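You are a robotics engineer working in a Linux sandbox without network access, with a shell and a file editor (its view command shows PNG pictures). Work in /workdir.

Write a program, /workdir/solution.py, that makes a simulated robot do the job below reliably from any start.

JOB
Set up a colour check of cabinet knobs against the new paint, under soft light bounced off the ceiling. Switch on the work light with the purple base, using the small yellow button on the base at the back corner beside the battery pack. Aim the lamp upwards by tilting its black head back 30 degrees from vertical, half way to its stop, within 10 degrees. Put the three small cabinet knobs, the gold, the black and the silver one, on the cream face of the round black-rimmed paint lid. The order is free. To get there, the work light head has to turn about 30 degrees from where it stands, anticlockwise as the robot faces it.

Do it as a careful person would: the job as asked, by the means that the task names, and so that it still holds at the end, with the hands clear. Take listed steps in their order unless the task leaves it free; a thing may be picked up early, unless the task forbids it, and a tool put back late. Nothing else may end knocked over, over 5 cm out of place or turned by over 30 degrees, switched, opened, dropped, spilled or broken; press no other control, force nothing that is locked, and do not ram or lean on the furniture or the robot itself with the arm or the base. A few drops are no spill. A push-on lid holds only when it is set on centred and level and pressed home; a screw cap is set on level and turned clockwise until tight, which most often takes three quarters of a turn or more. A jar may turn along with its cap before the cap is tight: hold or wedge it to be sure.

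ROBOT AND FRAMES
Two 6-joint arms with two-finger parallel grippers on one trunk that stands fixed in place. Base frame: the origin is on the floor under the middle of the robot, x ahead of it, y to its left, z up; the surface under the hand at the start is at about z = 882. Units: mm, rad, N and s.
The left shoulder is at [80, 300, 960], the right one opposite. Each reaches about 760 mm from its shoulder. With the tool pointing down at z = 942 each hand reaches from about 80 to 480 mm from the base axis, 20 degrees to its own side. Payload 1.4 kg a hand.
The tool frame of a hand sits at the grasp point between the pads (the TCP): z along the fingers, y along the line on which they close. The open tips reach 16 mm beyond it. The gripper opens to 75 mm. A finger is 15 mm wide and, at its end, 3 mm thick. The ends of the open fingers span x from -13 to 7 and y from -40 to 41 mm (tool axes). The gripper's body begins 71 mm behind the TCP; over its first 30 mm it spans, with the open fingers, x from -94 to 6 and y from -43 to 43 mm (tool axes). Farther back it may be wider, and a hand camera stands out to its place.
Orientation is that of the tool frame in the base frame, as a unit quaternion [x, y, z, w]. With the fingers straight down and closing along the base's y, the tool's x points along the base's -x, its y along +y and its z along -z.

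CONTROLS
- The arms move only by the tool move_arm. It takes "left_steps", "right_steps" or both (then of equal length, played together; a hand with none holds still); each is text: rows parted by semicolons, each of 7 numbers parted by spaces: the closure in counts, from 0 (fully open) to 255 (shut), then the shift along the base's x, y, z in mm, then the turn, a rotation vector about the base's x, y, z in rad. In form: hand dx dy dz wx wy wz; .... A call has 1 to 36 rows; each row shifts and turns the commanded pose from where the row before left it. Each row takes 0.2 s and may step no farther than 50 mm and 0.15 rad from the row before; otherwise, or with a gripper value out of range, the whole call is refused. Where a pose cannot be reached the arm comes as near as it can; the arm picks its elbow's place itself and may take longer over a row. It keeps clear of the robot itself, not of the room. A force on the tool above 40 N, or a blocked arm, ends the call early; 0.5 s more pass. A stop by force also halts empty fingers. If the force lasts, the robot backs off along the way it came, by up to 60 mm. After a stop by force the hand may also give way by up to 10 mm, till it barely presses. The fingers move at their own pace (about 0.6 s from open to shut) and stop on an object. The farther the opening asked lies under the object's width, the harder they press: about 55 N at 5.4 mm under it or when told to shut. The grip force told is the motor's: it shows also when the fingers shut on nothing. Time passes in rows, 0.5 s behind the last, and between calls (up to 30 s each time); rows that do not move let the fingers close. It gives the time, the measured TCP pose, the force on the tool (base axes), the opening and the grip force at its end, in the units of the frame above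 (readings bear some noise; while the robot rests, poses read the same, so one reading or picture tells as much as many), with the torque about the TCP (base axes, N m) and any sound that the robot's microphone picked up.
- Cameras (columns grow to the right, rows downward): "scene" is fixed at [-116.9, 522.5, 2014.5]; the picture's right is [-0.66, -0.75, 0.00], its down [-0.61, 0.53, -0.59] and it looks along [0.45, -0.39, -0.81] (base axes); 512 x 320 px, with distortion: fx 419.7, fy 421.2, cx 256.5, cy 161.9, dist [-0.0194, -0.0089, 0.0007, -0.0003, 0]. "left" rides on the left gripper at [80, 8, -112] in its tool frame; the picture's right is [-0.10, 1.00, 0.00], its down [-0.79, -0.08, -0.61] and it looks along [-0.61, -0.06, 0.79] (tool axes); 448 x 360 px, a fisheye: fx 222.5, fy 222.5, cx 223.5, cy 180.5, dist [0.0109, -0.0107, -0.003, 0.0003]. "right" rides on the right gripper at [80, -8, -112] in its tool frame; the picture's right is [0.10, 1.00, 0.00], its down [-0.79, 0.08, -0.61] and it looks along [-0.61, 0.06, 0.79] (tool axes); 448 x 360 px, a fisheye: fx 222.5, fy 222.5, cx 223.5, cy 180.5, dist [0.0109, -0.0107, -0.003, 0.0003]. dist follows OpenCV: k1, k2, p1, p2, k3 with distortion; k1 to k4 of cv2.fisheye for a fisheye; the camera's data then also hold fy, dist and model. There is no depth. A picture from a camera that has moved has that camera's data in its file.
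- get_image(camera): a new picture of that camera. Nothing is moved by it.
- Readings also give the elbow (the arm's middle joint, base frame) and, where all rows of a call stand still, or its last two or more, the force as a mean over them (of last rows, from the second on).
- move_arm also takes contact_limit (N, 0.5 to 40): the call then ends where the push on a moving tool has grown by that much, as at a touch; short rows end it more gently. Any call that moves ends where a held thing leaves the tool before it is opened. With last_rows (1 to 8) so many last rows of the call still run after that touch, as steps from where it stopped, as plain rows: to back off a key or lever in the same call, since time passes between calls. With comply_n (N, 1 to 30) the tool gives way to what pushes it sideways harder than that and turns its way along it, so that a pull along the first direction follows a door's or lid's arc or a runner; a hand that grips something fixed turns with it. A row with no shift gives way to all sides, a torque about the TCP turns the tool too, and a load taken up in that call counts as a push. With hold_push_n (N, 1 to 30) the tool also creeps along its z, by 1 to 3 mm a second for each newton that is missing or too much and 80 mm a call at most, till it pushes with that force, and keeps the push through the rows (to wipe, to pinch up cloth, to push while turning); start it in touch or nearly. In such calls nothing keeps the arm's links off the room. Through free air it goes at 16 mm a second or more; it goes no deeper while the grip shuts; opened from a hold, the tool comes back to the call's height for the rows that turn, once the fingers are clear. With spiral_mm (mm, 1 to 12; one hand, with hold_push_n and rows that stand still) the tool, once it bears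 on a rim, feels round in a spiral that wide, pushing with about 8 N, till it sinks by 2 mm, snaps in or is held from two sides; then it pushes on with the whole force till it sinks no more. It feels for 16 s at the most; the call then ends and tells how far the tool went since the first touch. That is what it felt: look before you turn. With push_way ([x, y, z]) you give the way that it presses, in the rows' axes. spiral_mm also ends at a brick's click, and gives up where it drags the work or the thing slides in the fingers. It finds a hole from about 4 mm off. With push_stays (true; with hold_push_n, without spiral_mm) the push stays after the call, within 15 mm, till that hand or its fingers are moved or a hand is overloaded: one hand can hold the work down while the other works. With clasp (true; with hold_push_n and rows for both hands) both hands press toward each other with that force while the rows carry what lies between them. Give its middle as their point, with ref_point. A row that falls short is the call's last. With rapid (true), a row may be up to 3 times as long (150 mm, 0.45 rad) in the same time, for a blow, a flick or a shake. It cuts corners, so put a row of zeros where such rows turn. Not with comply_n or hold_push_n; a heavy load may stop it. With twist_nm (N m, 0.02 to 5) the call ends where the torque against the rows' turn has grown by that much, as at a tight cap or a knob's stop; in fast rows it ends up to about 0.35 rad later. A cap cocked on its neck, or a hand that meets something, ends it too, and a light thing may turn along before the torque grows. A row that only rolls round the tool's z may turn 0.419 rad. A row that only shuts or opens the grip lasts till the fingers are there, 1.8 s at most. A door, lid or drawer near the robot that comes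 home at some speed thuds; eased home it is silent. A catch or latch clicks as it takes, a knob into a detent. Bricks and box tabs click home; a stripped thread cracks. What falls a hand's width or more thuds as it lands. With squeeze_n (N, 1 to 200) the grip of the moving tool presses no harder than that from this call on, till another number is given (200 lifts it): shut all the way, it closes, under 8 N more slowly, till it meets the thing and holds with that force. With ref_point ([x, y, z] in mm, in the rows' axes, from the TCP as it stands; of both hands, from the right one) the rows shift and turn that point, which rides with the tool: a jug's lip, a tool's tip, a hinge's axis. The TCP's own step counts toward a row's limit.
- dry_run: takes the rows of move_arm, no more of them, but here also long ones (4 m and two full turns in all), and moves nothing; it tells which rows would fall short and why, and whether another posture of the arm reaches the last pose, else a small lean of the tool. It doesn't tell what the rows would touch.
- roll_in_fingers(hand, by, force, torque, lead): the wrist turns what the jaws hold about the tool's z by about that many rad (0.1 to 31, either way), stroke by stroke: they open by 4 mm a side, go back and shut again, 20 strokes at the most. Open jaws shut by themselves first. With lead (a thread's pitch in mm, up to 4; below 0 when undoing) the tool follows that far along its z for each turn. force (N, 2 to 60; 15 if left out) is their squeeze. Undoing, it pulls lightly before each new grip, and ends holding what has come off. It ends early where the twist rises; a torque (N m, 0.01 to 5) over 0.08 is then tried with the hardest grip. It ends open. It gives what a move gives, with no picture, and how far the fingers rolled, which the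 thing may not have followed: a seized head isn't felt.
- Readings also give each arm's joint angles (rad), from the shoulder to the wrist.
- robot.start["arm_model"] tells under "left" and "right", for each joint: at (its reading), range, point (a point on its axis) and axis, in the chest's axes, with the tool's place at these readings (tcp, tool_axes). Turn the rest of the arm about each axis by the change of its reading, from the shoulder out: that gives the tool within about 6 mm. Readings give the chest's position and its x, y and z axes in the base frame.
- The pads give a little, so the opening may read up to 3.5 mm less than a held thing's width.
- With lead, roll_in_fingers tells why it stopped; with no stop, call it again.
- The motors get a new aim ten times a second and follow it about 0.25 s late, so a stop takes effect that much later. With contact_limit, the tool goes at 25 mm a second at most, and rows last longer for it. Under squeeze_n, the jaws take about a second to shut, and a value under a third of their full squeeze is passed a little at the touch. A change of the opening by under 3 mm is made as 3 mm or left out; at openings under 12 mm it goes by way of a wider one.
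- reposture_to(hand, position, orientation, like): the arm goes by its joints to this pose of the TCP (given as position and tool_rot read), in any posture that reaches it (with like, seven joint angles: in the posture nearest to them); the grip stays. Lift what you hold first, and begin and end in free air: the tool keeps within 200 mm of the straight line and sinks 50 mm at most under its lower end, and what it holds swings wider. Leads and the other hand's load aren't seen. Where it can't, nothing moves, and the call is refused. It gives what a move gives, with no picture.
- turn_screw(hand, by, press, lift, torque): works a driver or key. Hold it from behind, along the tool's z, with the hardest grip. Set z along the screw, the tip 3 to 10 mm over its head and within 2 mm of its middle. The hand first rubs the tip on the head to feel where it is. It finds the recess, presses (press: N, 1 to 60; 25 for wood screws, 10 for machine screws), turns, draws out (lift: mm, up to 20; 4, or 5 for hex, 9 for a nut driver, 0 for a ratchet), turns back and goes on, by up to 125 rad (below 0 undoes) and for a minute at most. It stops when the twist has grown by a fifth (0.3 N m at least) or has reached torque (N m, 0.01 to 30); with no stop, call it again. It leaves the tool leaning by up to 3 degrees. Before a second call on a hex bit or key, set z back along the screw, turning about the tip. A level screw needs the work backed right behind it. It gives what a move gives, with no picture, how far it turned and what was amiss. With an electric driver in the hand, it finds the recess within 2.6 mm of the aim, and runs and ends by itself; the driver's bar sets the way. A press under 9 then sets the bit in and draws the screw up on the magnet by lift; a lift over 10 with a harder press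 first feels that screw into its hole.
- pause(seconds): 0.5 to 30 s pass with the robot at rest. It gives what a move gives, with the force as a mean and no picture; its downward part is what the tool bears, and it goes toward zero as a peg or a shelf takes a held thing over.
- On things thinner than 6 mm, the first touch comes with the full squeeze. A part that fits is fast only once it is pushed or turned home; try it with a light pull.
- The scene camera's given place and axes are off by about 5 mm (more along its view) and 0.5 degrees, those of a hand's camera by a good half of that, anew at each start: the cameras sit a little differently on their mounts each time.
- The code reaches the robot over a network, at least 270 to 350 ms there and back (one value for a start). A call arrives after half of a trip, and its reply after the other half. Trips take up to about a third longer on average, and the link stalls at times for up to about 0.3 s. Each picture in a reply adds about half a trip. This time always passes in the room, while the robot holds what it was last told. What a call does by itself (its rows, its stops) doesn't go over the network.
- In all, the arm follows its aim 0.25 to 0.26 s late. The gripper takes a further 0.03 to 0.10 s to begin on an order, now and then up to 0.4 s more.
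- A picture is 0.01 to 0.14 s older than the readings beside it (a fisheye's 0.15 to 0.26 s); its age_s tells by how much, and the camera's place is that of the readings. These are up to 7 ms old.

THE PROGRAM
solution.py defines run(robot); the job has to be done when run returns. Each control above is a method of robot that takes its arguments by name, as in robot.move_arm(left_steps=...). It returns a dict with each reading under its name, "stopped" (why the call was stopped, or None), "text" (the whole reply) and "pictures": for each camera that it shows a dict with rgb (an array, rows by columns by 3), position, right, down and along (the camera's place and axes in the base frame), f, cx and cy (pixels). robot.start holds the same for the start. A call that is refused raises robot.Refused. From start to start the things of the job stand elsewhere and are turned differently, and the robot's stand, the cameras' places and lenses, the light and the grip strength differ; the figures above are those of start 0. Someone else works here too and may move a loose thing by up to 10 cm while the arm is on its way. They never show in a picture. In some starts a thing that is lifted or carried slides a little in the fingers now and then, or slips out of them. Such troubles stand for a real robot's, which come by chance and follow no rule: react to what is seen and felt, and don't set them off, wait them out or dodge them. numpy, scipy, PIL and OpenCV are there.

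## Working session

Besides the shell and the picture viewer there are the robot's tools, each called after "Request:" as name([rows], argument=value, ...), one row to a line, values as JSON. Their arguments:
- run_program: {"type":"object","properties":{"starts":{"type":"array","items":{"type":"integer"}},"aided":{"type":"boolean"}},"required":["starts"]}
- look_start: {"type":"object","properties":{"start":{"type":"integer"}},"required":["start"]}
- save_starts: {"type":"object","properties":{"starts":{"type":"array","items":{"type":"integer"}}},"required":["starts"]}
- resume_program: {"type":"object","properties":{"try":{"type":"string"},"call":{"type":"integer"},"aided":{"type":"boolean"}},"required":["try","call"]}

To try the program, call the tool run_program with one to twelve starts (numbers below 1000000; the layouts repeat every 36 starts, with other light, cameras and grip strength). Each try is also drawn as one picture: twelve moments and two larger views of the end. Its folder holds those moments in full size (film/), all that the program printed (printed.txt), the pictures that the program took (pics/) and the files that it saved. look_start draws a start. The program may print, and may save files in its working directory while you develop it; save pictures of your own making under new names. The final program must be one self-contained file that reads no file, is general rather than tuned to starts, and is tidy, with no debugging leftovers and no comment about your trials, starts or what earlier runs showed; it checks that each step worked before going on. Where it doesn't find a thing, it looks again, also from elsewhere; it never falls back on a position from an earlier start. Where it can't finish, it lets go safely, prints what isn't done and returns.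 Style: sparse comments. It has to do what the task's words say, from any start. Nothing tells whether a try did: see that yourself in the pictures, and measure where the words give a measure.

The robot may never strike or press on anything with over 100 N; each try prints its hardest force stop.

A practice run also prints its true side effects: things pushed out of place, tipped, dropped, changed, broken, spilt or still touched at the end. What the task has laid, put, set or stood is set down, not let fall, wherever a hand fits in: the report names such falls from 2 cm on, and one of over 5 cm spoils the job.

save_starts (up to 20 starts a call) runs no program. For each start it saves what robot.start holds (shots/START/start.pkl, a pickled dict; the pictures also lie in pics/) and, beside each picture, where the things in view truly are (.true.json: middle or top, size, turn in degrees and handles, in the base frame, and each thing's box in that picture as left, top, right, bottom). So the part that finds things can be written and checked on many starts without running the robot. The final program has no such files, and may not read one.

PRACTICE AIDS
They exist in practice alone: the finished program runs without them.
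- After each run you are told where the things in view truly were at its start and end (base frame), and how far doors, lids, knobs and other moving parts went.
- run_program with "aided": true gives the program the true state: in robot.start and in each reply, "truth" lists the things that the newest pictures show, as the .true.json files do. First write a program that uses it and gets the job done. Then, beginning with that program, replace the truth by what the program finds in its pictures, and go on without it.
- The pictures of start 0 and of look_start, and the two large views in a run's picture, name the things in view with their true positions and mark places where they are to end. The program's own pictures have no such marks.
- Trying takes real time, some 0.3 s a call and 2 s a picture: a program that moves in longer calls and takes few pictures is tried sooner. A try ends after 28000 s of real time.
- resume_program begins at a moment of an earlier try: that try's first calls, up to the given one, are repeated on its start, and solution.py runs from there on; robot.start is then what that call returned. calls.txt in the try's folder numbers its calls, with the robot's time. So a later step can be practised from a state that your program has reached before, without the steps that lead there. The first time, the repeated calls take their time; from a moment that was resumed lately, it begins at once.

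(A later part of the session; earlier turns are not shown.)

View /workdir/view/m0.png

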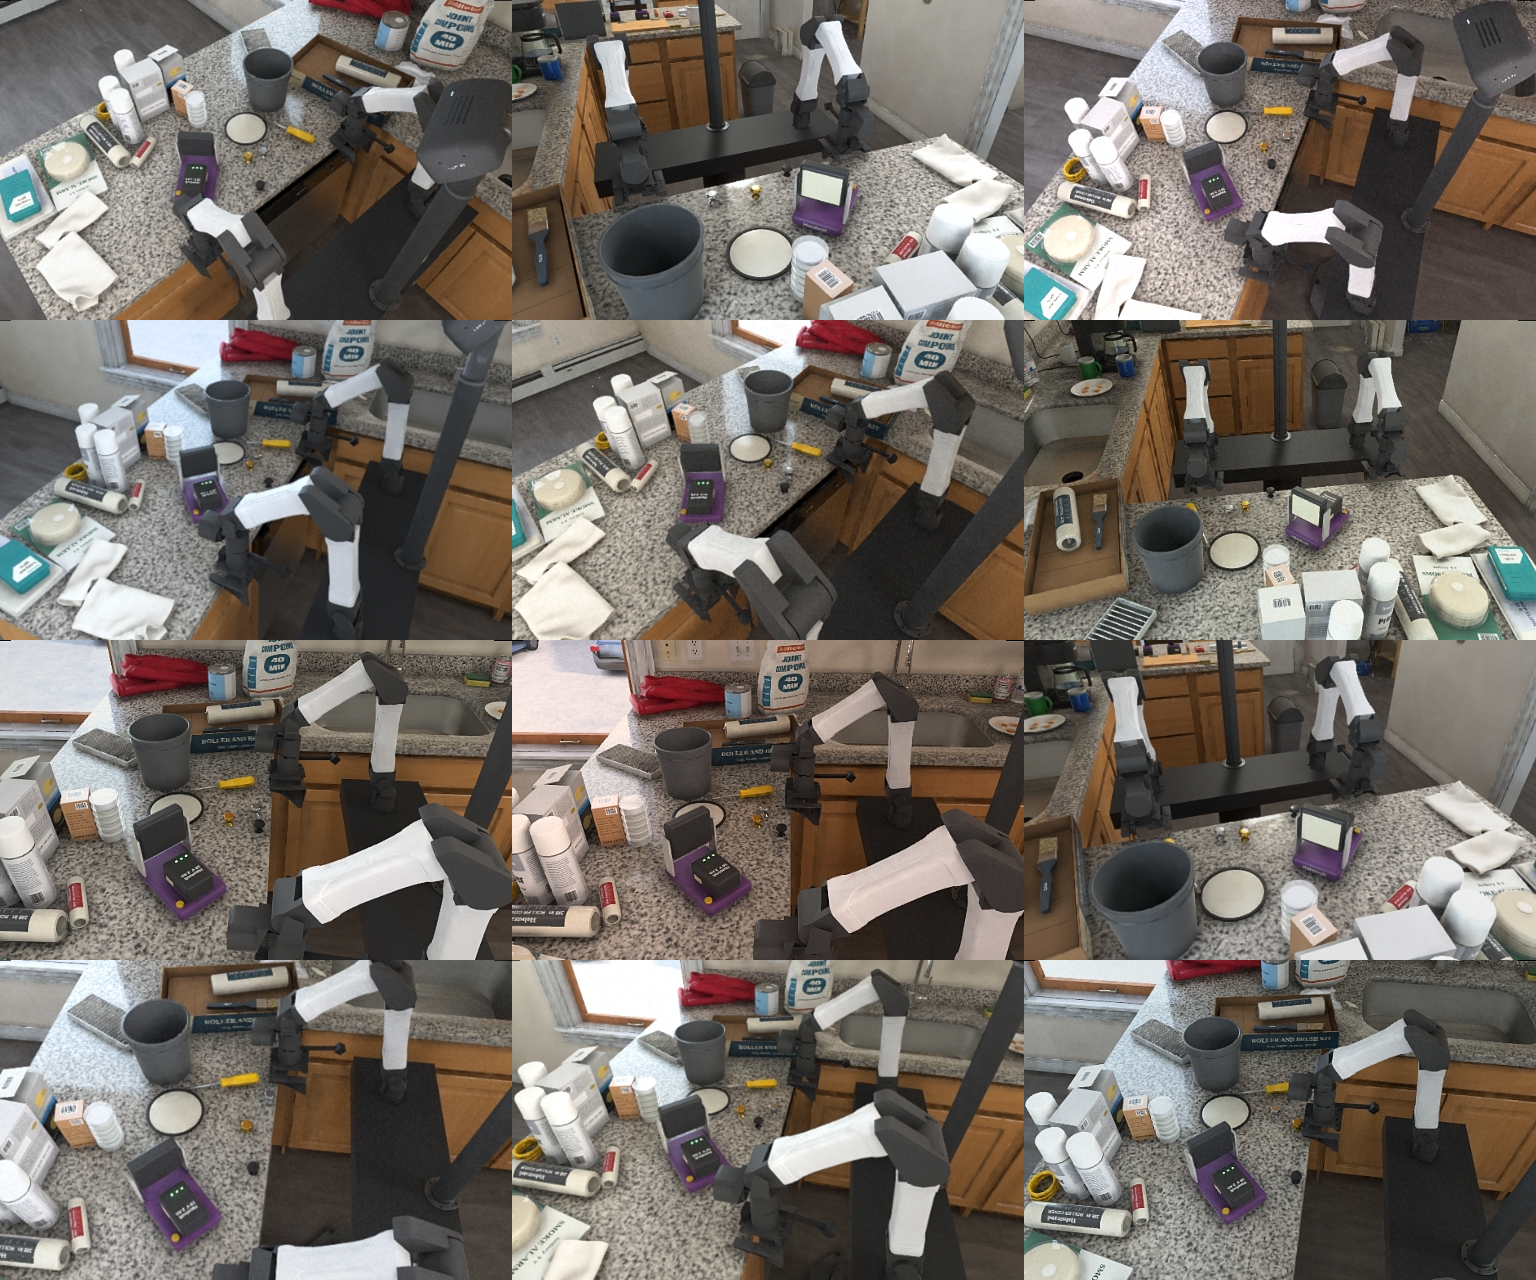

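View /workdir/view/s0.png

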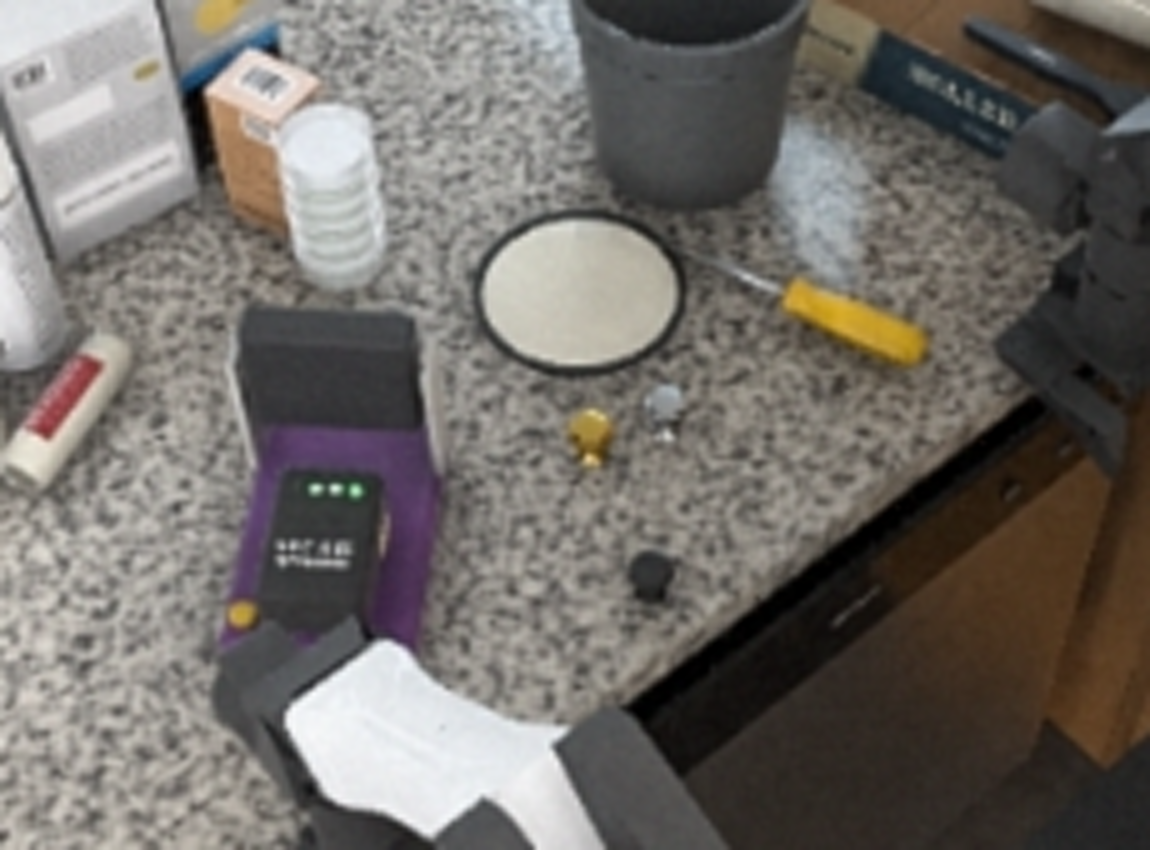

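View /workdir/view/m1.png

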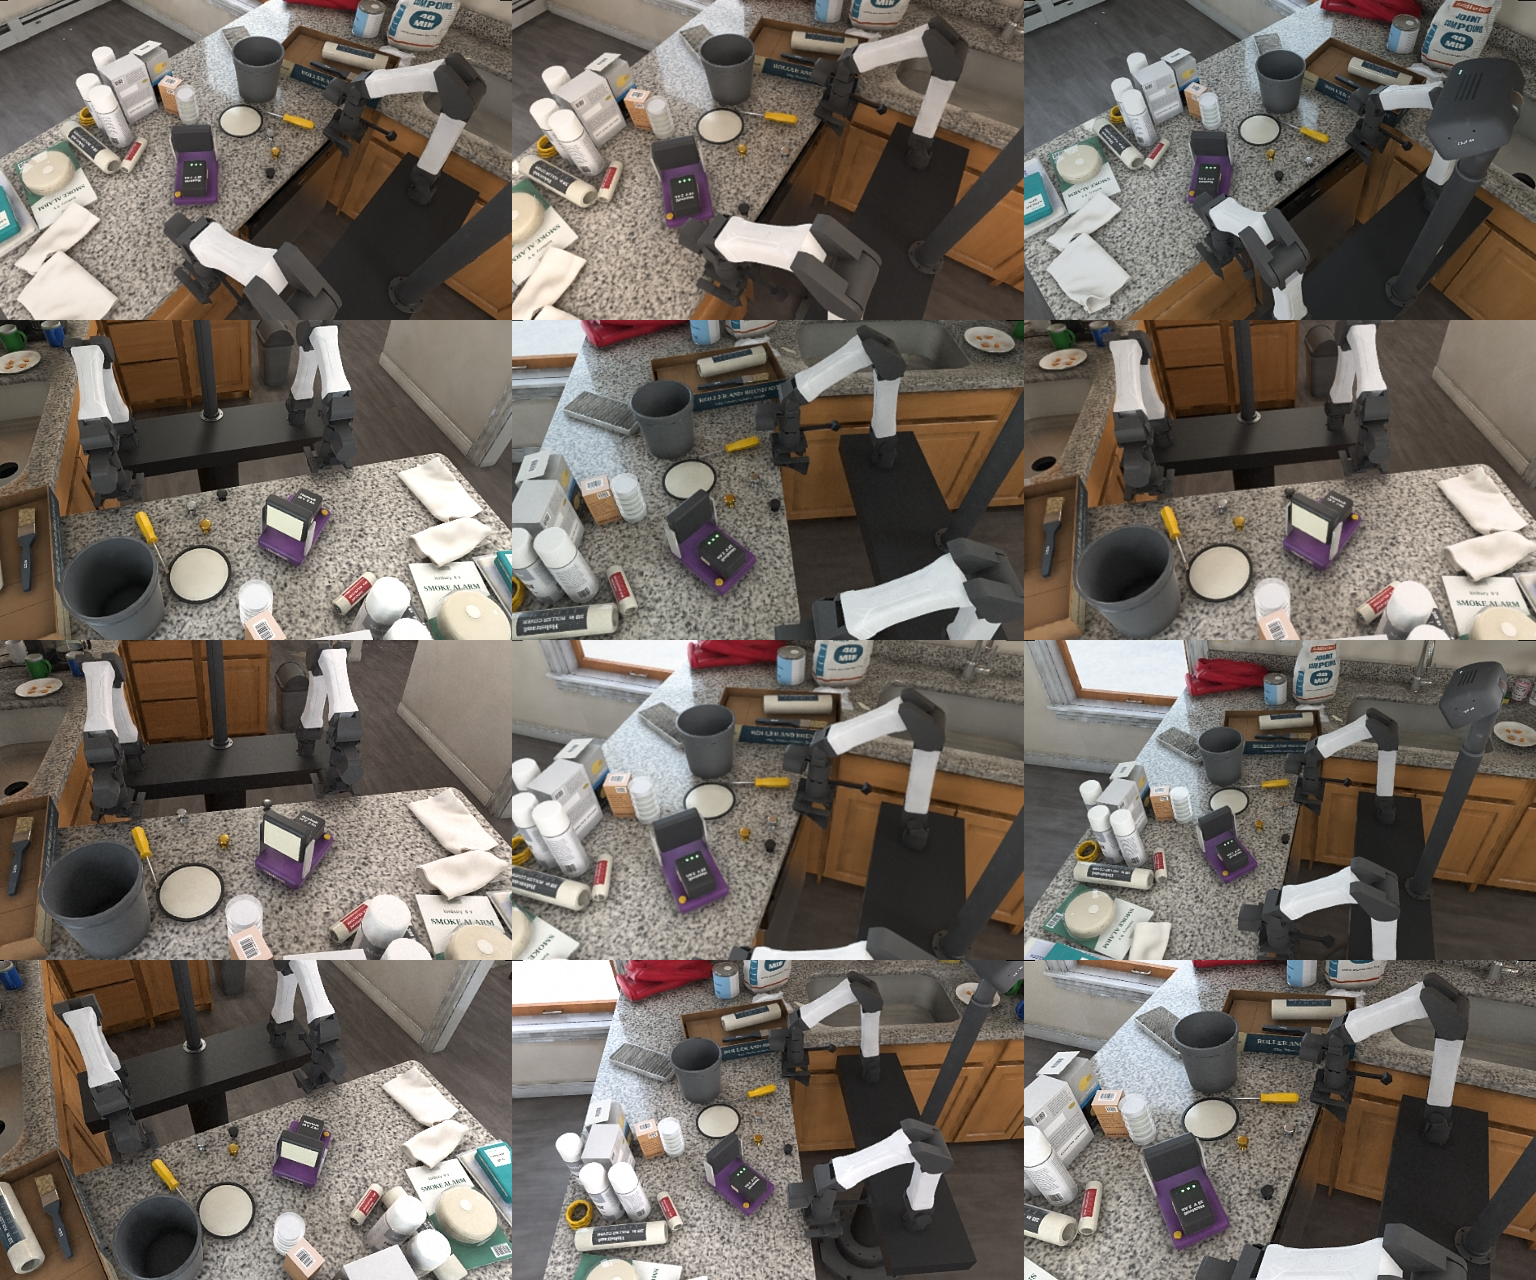

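View /workdir/view/m2.png

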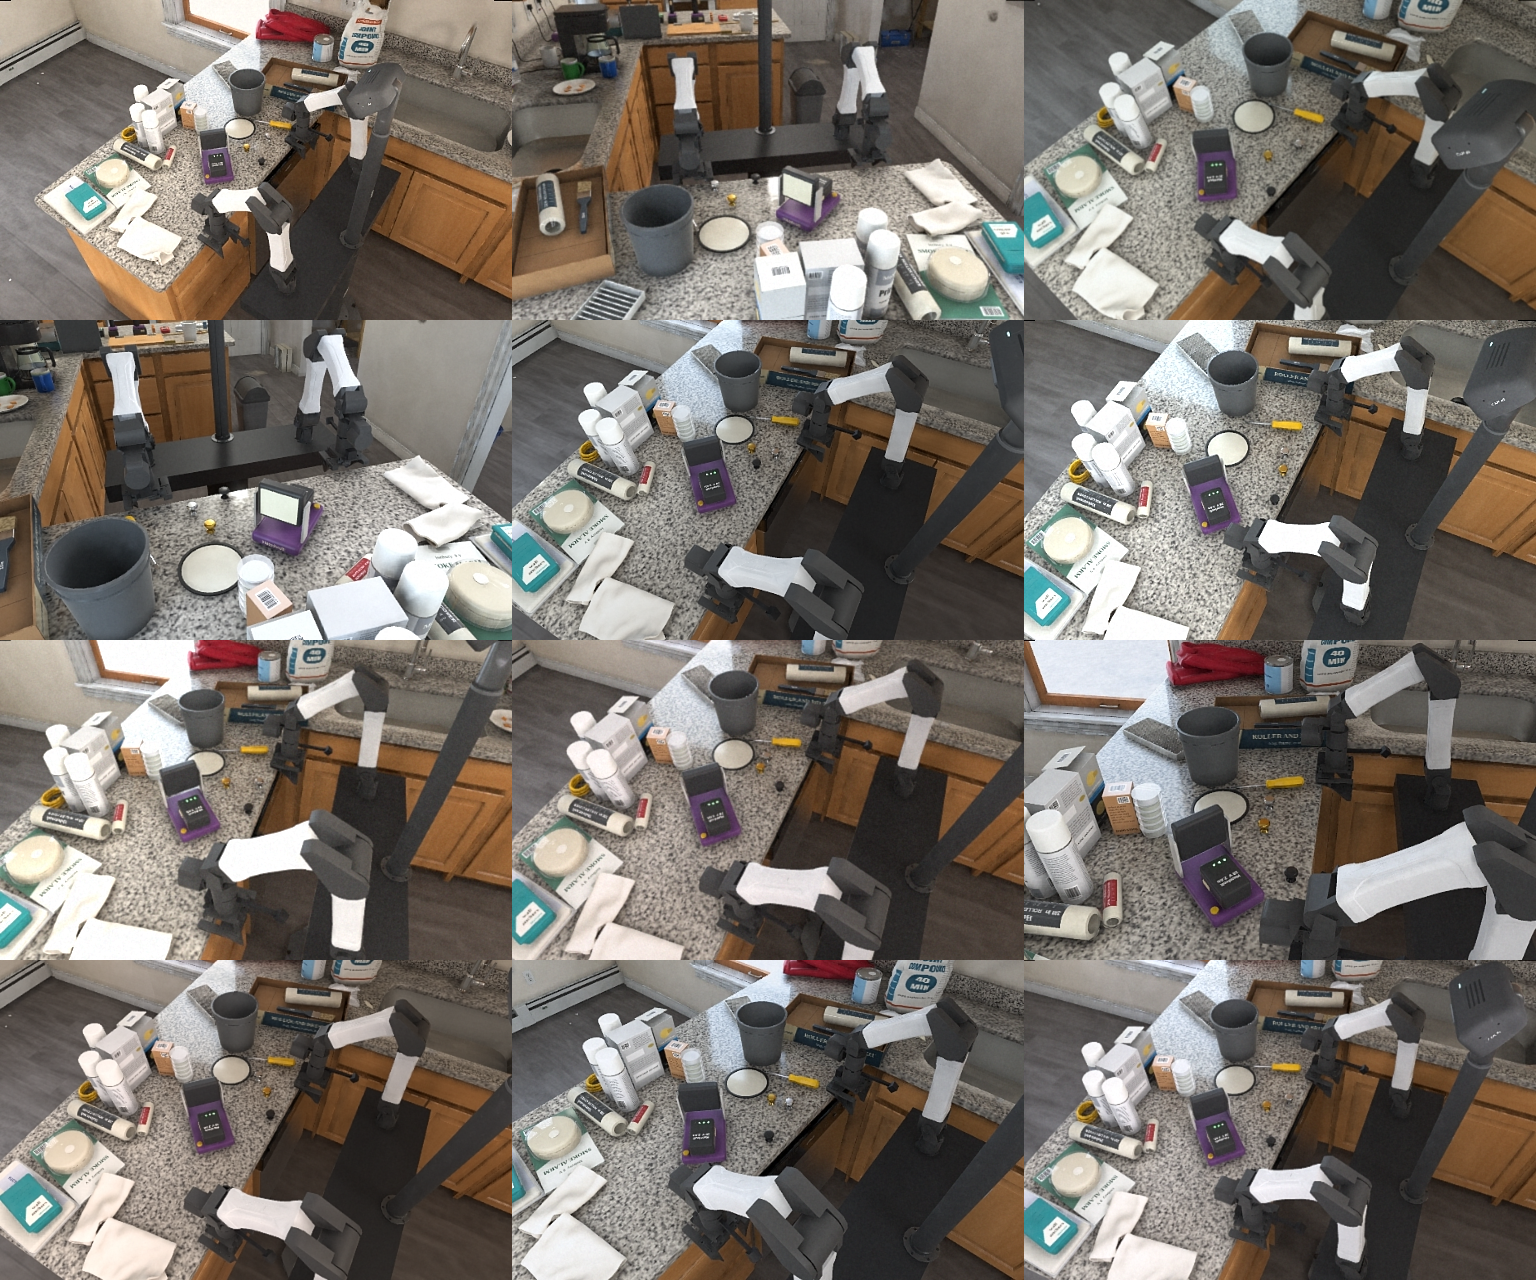

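```bash
cd /workdir; cat > dev/lib0.py <<'E'
import pickle, numpy as np
from scipy.spatial.transform import Rotation as Rot

def tool_rot(az, tilt, roll=0.0):
    down = np.diag([-1.0, 1.0, -1.0])
    return (Rot.from_euler('z', az, degrees=True) * Rot.from_euler('y', -tilt, degrees=True)).as_matrix() @ down @ Rot.from_euler('z', roll, degrees=True).as_matrix()

class Arm:
    def __init__(s, robot, side):
        s.robot, s.side = robot, side
        s.last = robot.start
        s.p, s.R = s.pose()
        s.grip = 0
    def pose(s):
        return np.array(s.last[s.side+'_position']), Rot.from_quat(s.last[s.side+'_tool_rot']).as_matrix()
    def go(s, p, R=None, grip=None, step=35, turn=0.12, still=2, **kw):
        p = np.array(p, float)
        R = s.R if R is None else R
        if grip is not None: s.grip = grip
        d = p - s.p; w = Rot.from_matrix(R @ s.R.T).as_rotvec()
        n = int(max(1, np.ceil(np.linalg.norm(d)/step), np.ceil(np.linalg.norm(w)/turn)))
        rows = [[s.grip, *(d/n), *(w/n)]]*n + [[s.grip,0,0,0,0,0,0]]*still
        txt = '; '.join('%d %.3f %.3f %.3f %.5f %.5f %.5f' % tuple(r) for r in rows)
        s.last = s.robot.move_arm(**{s.side+'_steps': txt}, **kw)
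        s.p, s.R = p, R
        mp, mR = s.pose()
        print(s.side, 'go', p.round(1), 'err', (mp-p).round(1), np.degrees(Rot.from_matrix(mR@R.T).as_rotvec()).round(1), 'F', s.last[s.side+'_wrist_force'], 'gap', s.last[s.side+'_finger_gap'], s.last['stopped'], list(s.last.get('pictures', {})))
        return s.last
LOG = []
def snap(robot, cam, arm=None, tag=''):
    r = robot.get_image(camera=cam)
    LOG.append(dict(tag=tag, cam=cam, reply=r, state={k: v for k, v in (arm.last if arm else {}).items() if k != 'pictures'}))
    return r
def dump():
    pickle.dump(LOG, open('log.pkl', 'wb'))
E
cat dev/lib0.py > solution.py; cat >> solution.py <<'E'
def run(robot):
    T = robot.start['truth']
    print(type(T), str(T)[:300])
    L, R = Arm(robot, 'left'), Arm(robot, 'right')
    print(L.go([290, 300, 1100])['text'])
    print({k: type(v) for k, v in L.last.items()})
    R.go([290, -300, 1100])
    r = snap(robot, 'left', L); print(r['text'], list(r))
    snap(robot, 'right', R)
    R.go([430, -120, 1100], tool_rot(25, 10)); snap(robot, 'right', R)
    R.go([480, -110, 1100], tool_rot(25, 30)); snap(robot, 'right', R)
    R.go([500, -20, 1030], tool_rot(32, 40)); snap(robot, 'right', R); snap(robot, 'scene', R)
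    R.go([505, -42, 975], tool_rot(30, 40), grip=100, still=4); snap(robot, 'right', R); snap(robot, 'scene', R)
    R.go([500, -42, 1030], grip=255, still=4); snap(robot, 'right', R)
    R.go([600, -90, 1030], tool_rot(22, 42), grip=0); snap(robot, 'right', R)
    R.go([300, -300, 1100], tool_rot(0, 0))
    L.go([450, 260, 1130], tool_rot(-10, 15)); snap(robot, 'left', L)
    L.go([560, 220, 1150], tool_rot(-20, 35)); snap(robot, 'left', L)
    L.go([545, 270, 1050], tool_rot(-5, 30)); snap(robot, 'left', L); snap(robot, 'scene', L)
    L.go([500, 330, 1060], tool_rot(-30, 40)); snap(robot, 'left', L)
    L.go([300, 300, 1100], tool_rot(0, 0))
    dump()
E
```

```text
(no output)
```

Request:
run_program(starts=[0], aided=true)

```text
start 0: the program ran to its end; ended at 37 s after 29 calls; force stops 0; side effects: none; picture: runs/004_start0/film.png
truly, at the start (base frame, mm): work light button middle [553.0, 262.0, 948.0], slid to -0.0 (shut 0.0, open 3.0); work light head middle [609.0, 141.0, 1030.0], turned to 0.0 degrees (shut 0.0, open 60.0); cabinet knob middle [526.0, 10.0, 929.0], turned -99.0 degrees; paint can lid middle [635.0, -72.0, 918.0], turned -90.0 degrees; cabinet knob middle [420.0, 52.0, 929.0], turned 132.0 degrees; cabinet knob middle [509.0, -40.0, 929.0], turned 22.0 degrees; dishwasher rinse button middle [388.0, -275.0, 755.0], slid to -0.0 (shut 0.0, open 3.0); dishwasher start button middle [388.0, -335.0, 755.0], slid to -0.0 (shut 0.0, open 3.0); dishwasher cancel button middle [388.0, -395.0, 755.0], slid to -0.0 (shut 0.0, open 3.0); flat screwdriver middle [529.0, -172.0, 929.0], turned 18.0 degrees; paint brush middle [498.0, -455.0, 959.0], turned -170.0 degrees; battery pack middle [545.0, 205.0, 968.0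], turned 45.0 degrees; work light middle [570.0, 180.0, 980.0], turned 45.0 degrees; painting set box middle [555.0, -500.0, 949.0], turned -169.0 degrees; cardboard insert middle [555.0, -500.0, 935.0], turned -169.0 degrees; roller cover middle [502.0, -541.0, 982.0], turned -162.0 degrees
truly, at the end (base frame, mm): work light button middle [552.0, 263.0, 948.0], slid to -0.0 (shut 0.0, open 3.0); work light head middle [608.0, 142.0, 1030.0], turned to 0.0 degrees (shut 0.0, open 60.0); cabinet knob middle [526.0, 10.0, 929.0], turned -99.0 degrees; paint can lid middle [635.0, -72.0, 918.0], turned -90.0 degrees; cabinet knob middle [420.0, 52.0, 929.0], turned 132.0 degrees; cabinet knob middle [509.0, -40.0, 929.0], turned 22.0 degrees; paint brush middle [498.0, -455.0, 959.0], turned -170.0 degrees; battery pack middle [544.0, 206.0, 968.0], turned 45.0 degrees; flat screwdriver middle [529.0, -172.0, 929.0], turned 18.0 degrees; roller cover middle [502.0, -541.0, 982.0], turned -162.0 degrees; work light middle [569.0, 181.0, 980.0], turned 45.0 degrees; cardboard insert middle [555.0, -500.0, 935.0], turned -169.0 degrees; painting set box middle [555.0, -500.0, 949.0], turned -169.0 degrees; plaster flake middle [287.0, -702.0, 916.0], turned -40.0 degrees; terry rag middle [540.0, 614.0, 927.0], its own corners [[456.0, 651.0, 922.0], [426.0, 608.0, 925.0], [596.0, 610.0, 933.0], [644.0, 663.0, 919.0]], 35% lying open; peninsula top drawer middle [605.0, 426.0, 774.0], slid to 0.0 (shut 0.0, open 400.0)
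truly, parts that move: work light button slides from 0 (shut) to 3 (open) mm: -0 at the start, -0 to -0 on the way, -0 at the end; work light head turns from 0 (shut) to 60 (open) degrees: 0 at the start, 0 to 0 on the way, 0 at the end; dishwasher rinse button slides from 0 (shut) to 3 (open) mm: -0 at the start, -0 to -0 on the way, -0 at the end; dishwasher start button slides from 0 (shut) to 3 (open) mm: -0 at the start, -0 to -0 on the way, -0 at the end; dishwasher cancel button slides from 0 (shut) to 3 (open) mm: -0 at the start, -0 to -0 on the way, -0 at the end; peninsula top drawer slides from 0 (shut) to 400 (open) mm: 0 at the start, 0 to 0 on the way, 0 at the end
, 1221.0]
left joints allow a turn about the tool's z of: [1.745, -1.745]
chest position: [-0.1, 0.0, 959.9]
chest axes: [[1.0, 0.0, 0.0], [0.0, 1.0, 0.0], [0.0, 0.0, 1.0]]
{'stopped': <class 'NoneType'>, 'text': <class 'str'>, 't': <class 'float'>, 'left_position': <class 'list'>, 'left_tool_rot': <class 'list'>, 'left_wrist_force': <class 'list'>, 'left_torque': <class 'list'>, 'left_finger_gap': <class 'float'>, 'left_gripper_force': <class 'float'>, 'left_joint angles': <class 'list'>, 'left_elbow': <class 'list'>, 'left hand out of reach, approached as far as the arm can': <class 'str'>, 'right_position': <class 'list'>, 'right_tool_rot': <class 'list'>, 'right_wrist_force': <class 'list'>, 'right_torque': <class 'list'>, 'right_finger_gap': <class 'float'>, 'right_gripper_force': <class 'float'>, 'right_joint angles': <class 'list'>, 'right_elbow': <class 'list'>, "left joints allow a turn about the tool's z of": <class 'list'>, 'chest position': <class 'list'>, 'chest axes': <class 'list'>, 'truth': <class 'list'>, 'pictures': <class 'dict'>}
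right go [ 290. -300. 1100.] err [  4.9   1.3 -68.9] [-0.   0.8  0. ] F [-1.2, 0.0, -2.6] gap 75.0 None []
taken ['stopped', 'text', 'taken', 'truth', 'pictures']
right go [ 430. -120. 1100.] err [-24.  -36.2 -63.7] [ 0.2  1.1 -4.8] F [-7.2, -3.5, -5.4] gap 75.0 None []
right go [ 480. -110. 1100.] err [-22.7 -35.1 -68.9] [ 0.9  2.8 -4.4] F [3.7, 2.4, 1.6] gap 75.0 None []
right go [ 500.  -20. 1030.] err [-21.4 -35.5 -63.3] [ 1.6  2.4 -3.7] F [-2.7, -3.7, -0.2] gap 75.0 None []
right go [505. -42. 975.] err [-22.7 -24.7 -42.4] [ 3.   1.  -2.9] F [-1.5, 3.5, 10.2] gap 45.8 None []
right go [ 500.  -42. 1030.] err [-23.5 -37.7 -80.7] [ 0.9  3.7 -3.9] F [1.0, 0.2, -2.2] gap 0.0 None []
right go [ 600.  -90. 1030.] err [-22.8 -36.4 -62.2] [ 2.   1.8 -3.7] F [-10.3, -3.1, -3.5] gap 74.9 None []
right go [ 300. -300. 1100.] err [-17.5 -29.  -69.5] [ 0.1  0.7 -4.5] F [4.9, 0.3, 2.8] gap 74.9 None []
left go [ 450.  260. 1130.] err [ 16.8   4.  -64.7] [-0.4 -5.7  1.3] F [-8.6, 1.6, -10.5] gap 75.0 None []
left go [ 560.  220. 1150.] err [  8.1   2.7 -46.4] [-0.8 -5.9  1.2] F [-9.7, 1.5, -7.2] gap 75.0 None []
left go [ 545.  270. 1050.] err [-14.7 -16.9 -58. ] [-3.1  1.  -1.3] F [6.3, -1.9, 8.9] gap 75.0 None []
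left go [ 500.  330. 1060.] err [ -5.1   0.8 -73.1] [-0.4  0.8  1.1] F [3.7, 0.2, -0.4] gap 75.0 None []
left go [ 300.  300. 1100.] err [  5.4   2.2 -69.6] [-0.2 -2.4  0.9] F [3.4, 0.0, 0.0] gap 75.0 None []
```

```bash
cd /workdir/runs/004_start0; ls . pics film; head -30 printed.txt | cut -c1-300; cat calls.txt | cut -c1-200 | head -20
```

```text
.:
calls.txt
film
film.png
log.pkl
pics
printed.txt
solution.py

film:
00_0s.png
01_7s.png
02_12s.png
03_12s.png
04_15s.png
05_20s.png
06_20s.png
07_25s.png
08_30s.png
09_31s.png
10_37s.png
11_37s.png

pics:
000_left.json
000_left.png
000_right.json
000_right.png
000_scene.json
000_scene.png
003_left.json
003_left.png
004_right.json
004_right.png
007_right.json
007_right.png
009_right.json
009_right.png
011_right.json
011_right.png
013_scene.json
013_scene.png
015_right.json
015_right.png
016_scene.json
016_scene.png
018_right.json
018_right.png
020_right.json
020_right.png
025_left.json
025_left.png
027_left.json
027_left.png
030_left.json
030_left.png
031_scene.json
031_scene.png
033_left.json
033_left.png
<class 'list'> [{'name': 'work light button', 'centre': [553.0, 262.0, 948.0], 'handles': [[553.0, 262.0, 950.0]], 'moves': 'slides', 'axis': [0.0, 0.0, -1.0], 'now': -0.0, 'shut_open': [0.0, 3.0]}, {'name': 'work light head', 'centre': [609.0, 141.0, 1030.0], 'handles': [[609.0, 141.0, 1075.0]], 'm
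left go [ 290.  300. 1100.] err [ 15.5   1.5 -66.4] [-0.  -2.4 -0. ] F [0.8, -0.9, -1.2] gap 75.0 None []
t: 1.9
left_position: [305.5, 301.5, 1033.6]
left_tool_rot: [0.003, 1.0, 0.003, 0.027]
left_wrist_force: [0.8, -0.9, -1.2]
left_torque: [-0.06, -0.31, 0.04]
left_finger_gap: 75.0
left_gripper_force: 0.1
left_joint angles: [0.0, 0.037, 0.0, 1.567, 1.484, 1.578, -0.005]
left_elbow: [90.1, 300.1, 1224.2]
left hand out of reach, approached as far as the arm can: row 6 (row 6: joint 4 at its end (1 is at the shoulder); short by 33.0 mm and 0.0 rad)
right_position: [306.6, -297.2, 884.1]
right_tool_rot: [-0.004, 1.0, 0.005, 0.003]
right_wrist_force: [-0.3, -0.1, -0.1]
right_torque: [-0.02, -0.03, 0.02]
right_finger_gap: 75.0
right_gripper_force: 0.1
right_joint angles: [0.005, 0.138, 0.0, 2.066, 0.932, 1.56, -0.003]
right_elbow: [116.0, -300.0, 1221.0]
left joints allow a turn about the tool's z of: [1.745, -1.745]
chest position: [-0.1, 0.0, 959.9]
chest axes: [[1.0, 0.0, 0.0], [0.0, 1.0, 0.0], [0.0, 0.0, 1.0]]
{'stopped': <class 'NoneType'>, 'text': <class 'str'>, 't': <class 'float'>, 'left_position': <class 'list'>, 'left_tool_rot': <class 'list'>, 'left_wrist_force': <class 'list'>, 'left_torque': <class 'list'>, 'left_finger_gap': <class 'float'>, 'left_gripper_force': <class 'float'>, 'left_joint ang
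right go [ 290. -300. 1100.] err [  4.9   1.3 -68.9] [-0.   0.8  0. ] F [-1.2, 0.0, -2.6] gap 75.0 None []
taken ['stopped', 'text', 'taken', 'truth', 'pictures']
right go [ 430. -120. 1100.] err [-24.  -36.2 -63.7] [ 0.2  1.1 -4.8] F [-7.2, -3.5, -5.4] gap 75.0 None []
right go [ 480. -110. 1100.] err [-22.7 -35.1 -68.9] [ 0.9  2.8 -4.4] F [3.7, 2.4, 1.6] gap 75.0 None []
right go [ 500.  -20. 1030.] err [-21.4 -35.5 -63.3] [ 1.6  2.4 -3.7] F [-2.7, -3.7, -0.2] gap 75.0 None []
right go [505. -42. 975.] err [-22.7 -24.7 -42.4] [ 3.   1.  -2.9] F [-1.5, 3.5, 10.2] gap 45.8 None []
1 1.9 s move_arm
2 3.7 s move_arm
3 4.0 s get_image
4 4.5 s get_image
5 6.7 s move_arm
6 7.0 s get_image
7 9.0 s move_arm
8 9.3 s get_image
9 11.5 s move_arm
10 11.8 s get_image
11 12.3 s get_image
12 14.5 s move_arm
13 14.8 s get_image
14 15.3 s get_image
15 17.5 s move_arm
16 17.8 s get_image
17 20.0 s move_arm
18 20.3 s get_image
19 23.5 s move_arm
20 25.4 s move_arm
```

View /workdir/runs/004_start0/film.png

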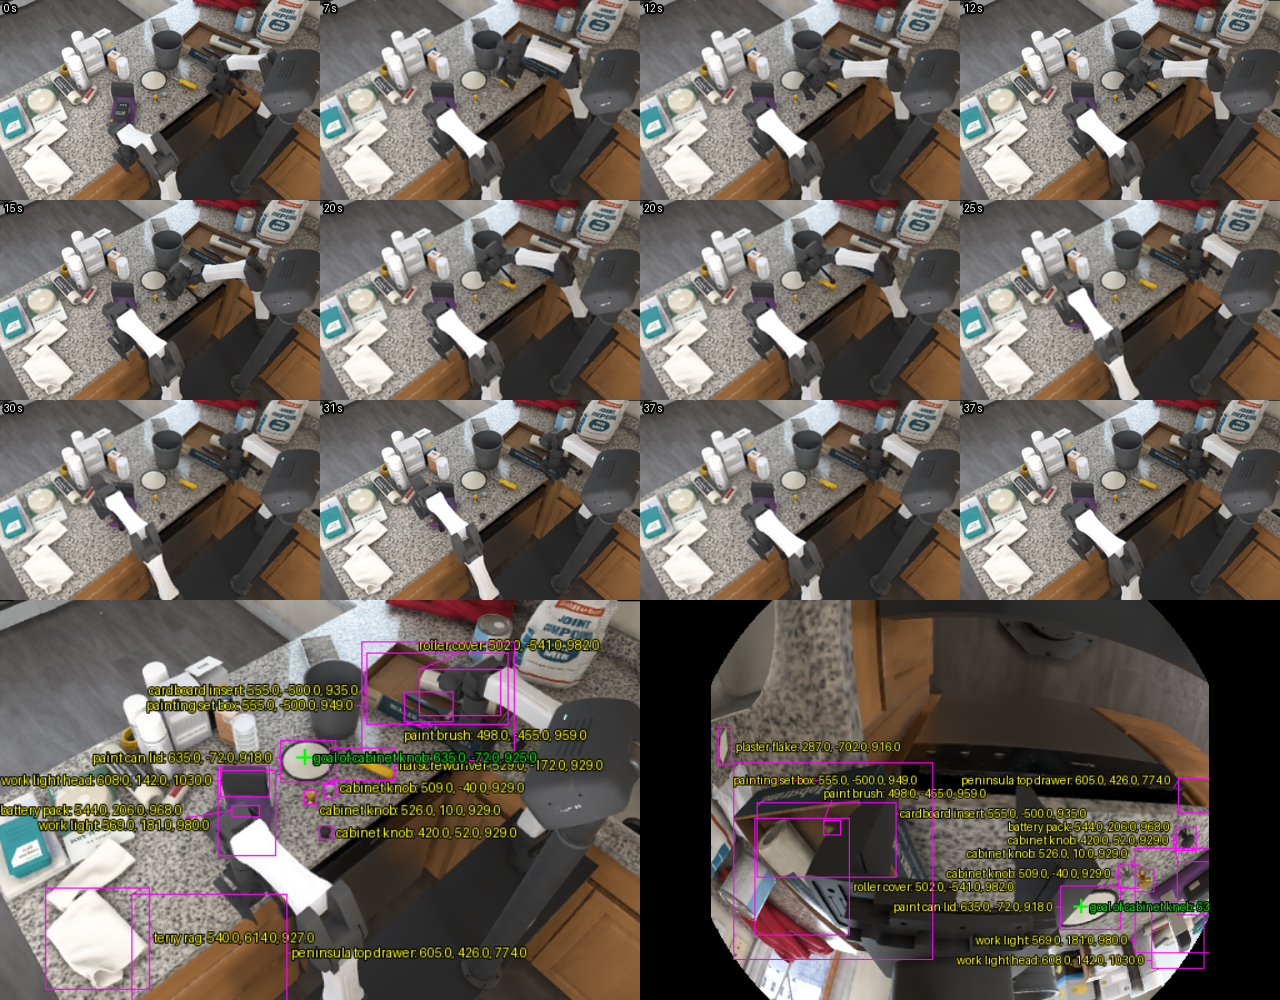

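```bash
cd /workdir; cat > dev/mont.py <<'E'
import sys,cv2,numpy as np,os
out,cols,scale=sys.argv[1],int(sys.argv[2]),float(sys.argv[3])
ims=[]
for f in sys.argv[4:]:
    im=cv2.imread(f); im=cv2.resize(im,None,fx=scale,fy=scale,interpolation=cv2.INTER_CUBIC if scale>1 else cv2.INTER_AREA)
    cv2.putText(im,os.path.basename(f)[:-4],(3,14),0,0.5,(0,255,0),1); ims.append(im)
h=max(i.shape[0] for i in ims);w=max(i.shape[1] for i in ims)
ims=[cv2.copyMakeBorder(i,0,h-i.shape[0],0,w-i.shape[1],0) for i in ims]
while len(ims)%cols: ims.append(np.zeros_like(ims[0]))
cv2.imwrite(out,np.vstack([np.hstack(ims[i:i+cols]) for i in range(0,len(ims),cols)]))
E
cd runs/004_start0/pics; python3 /workdir/dev/mont.py /workdir/view/a.png 3 1.2 003_left.png 007_right.png 009_right.png 011_right.png 015_right.png 018_right.png 020_right.png 025_left.png 027_left.png 030_left.png 033_left.png 004_right.png
```

```text
(no output)
```

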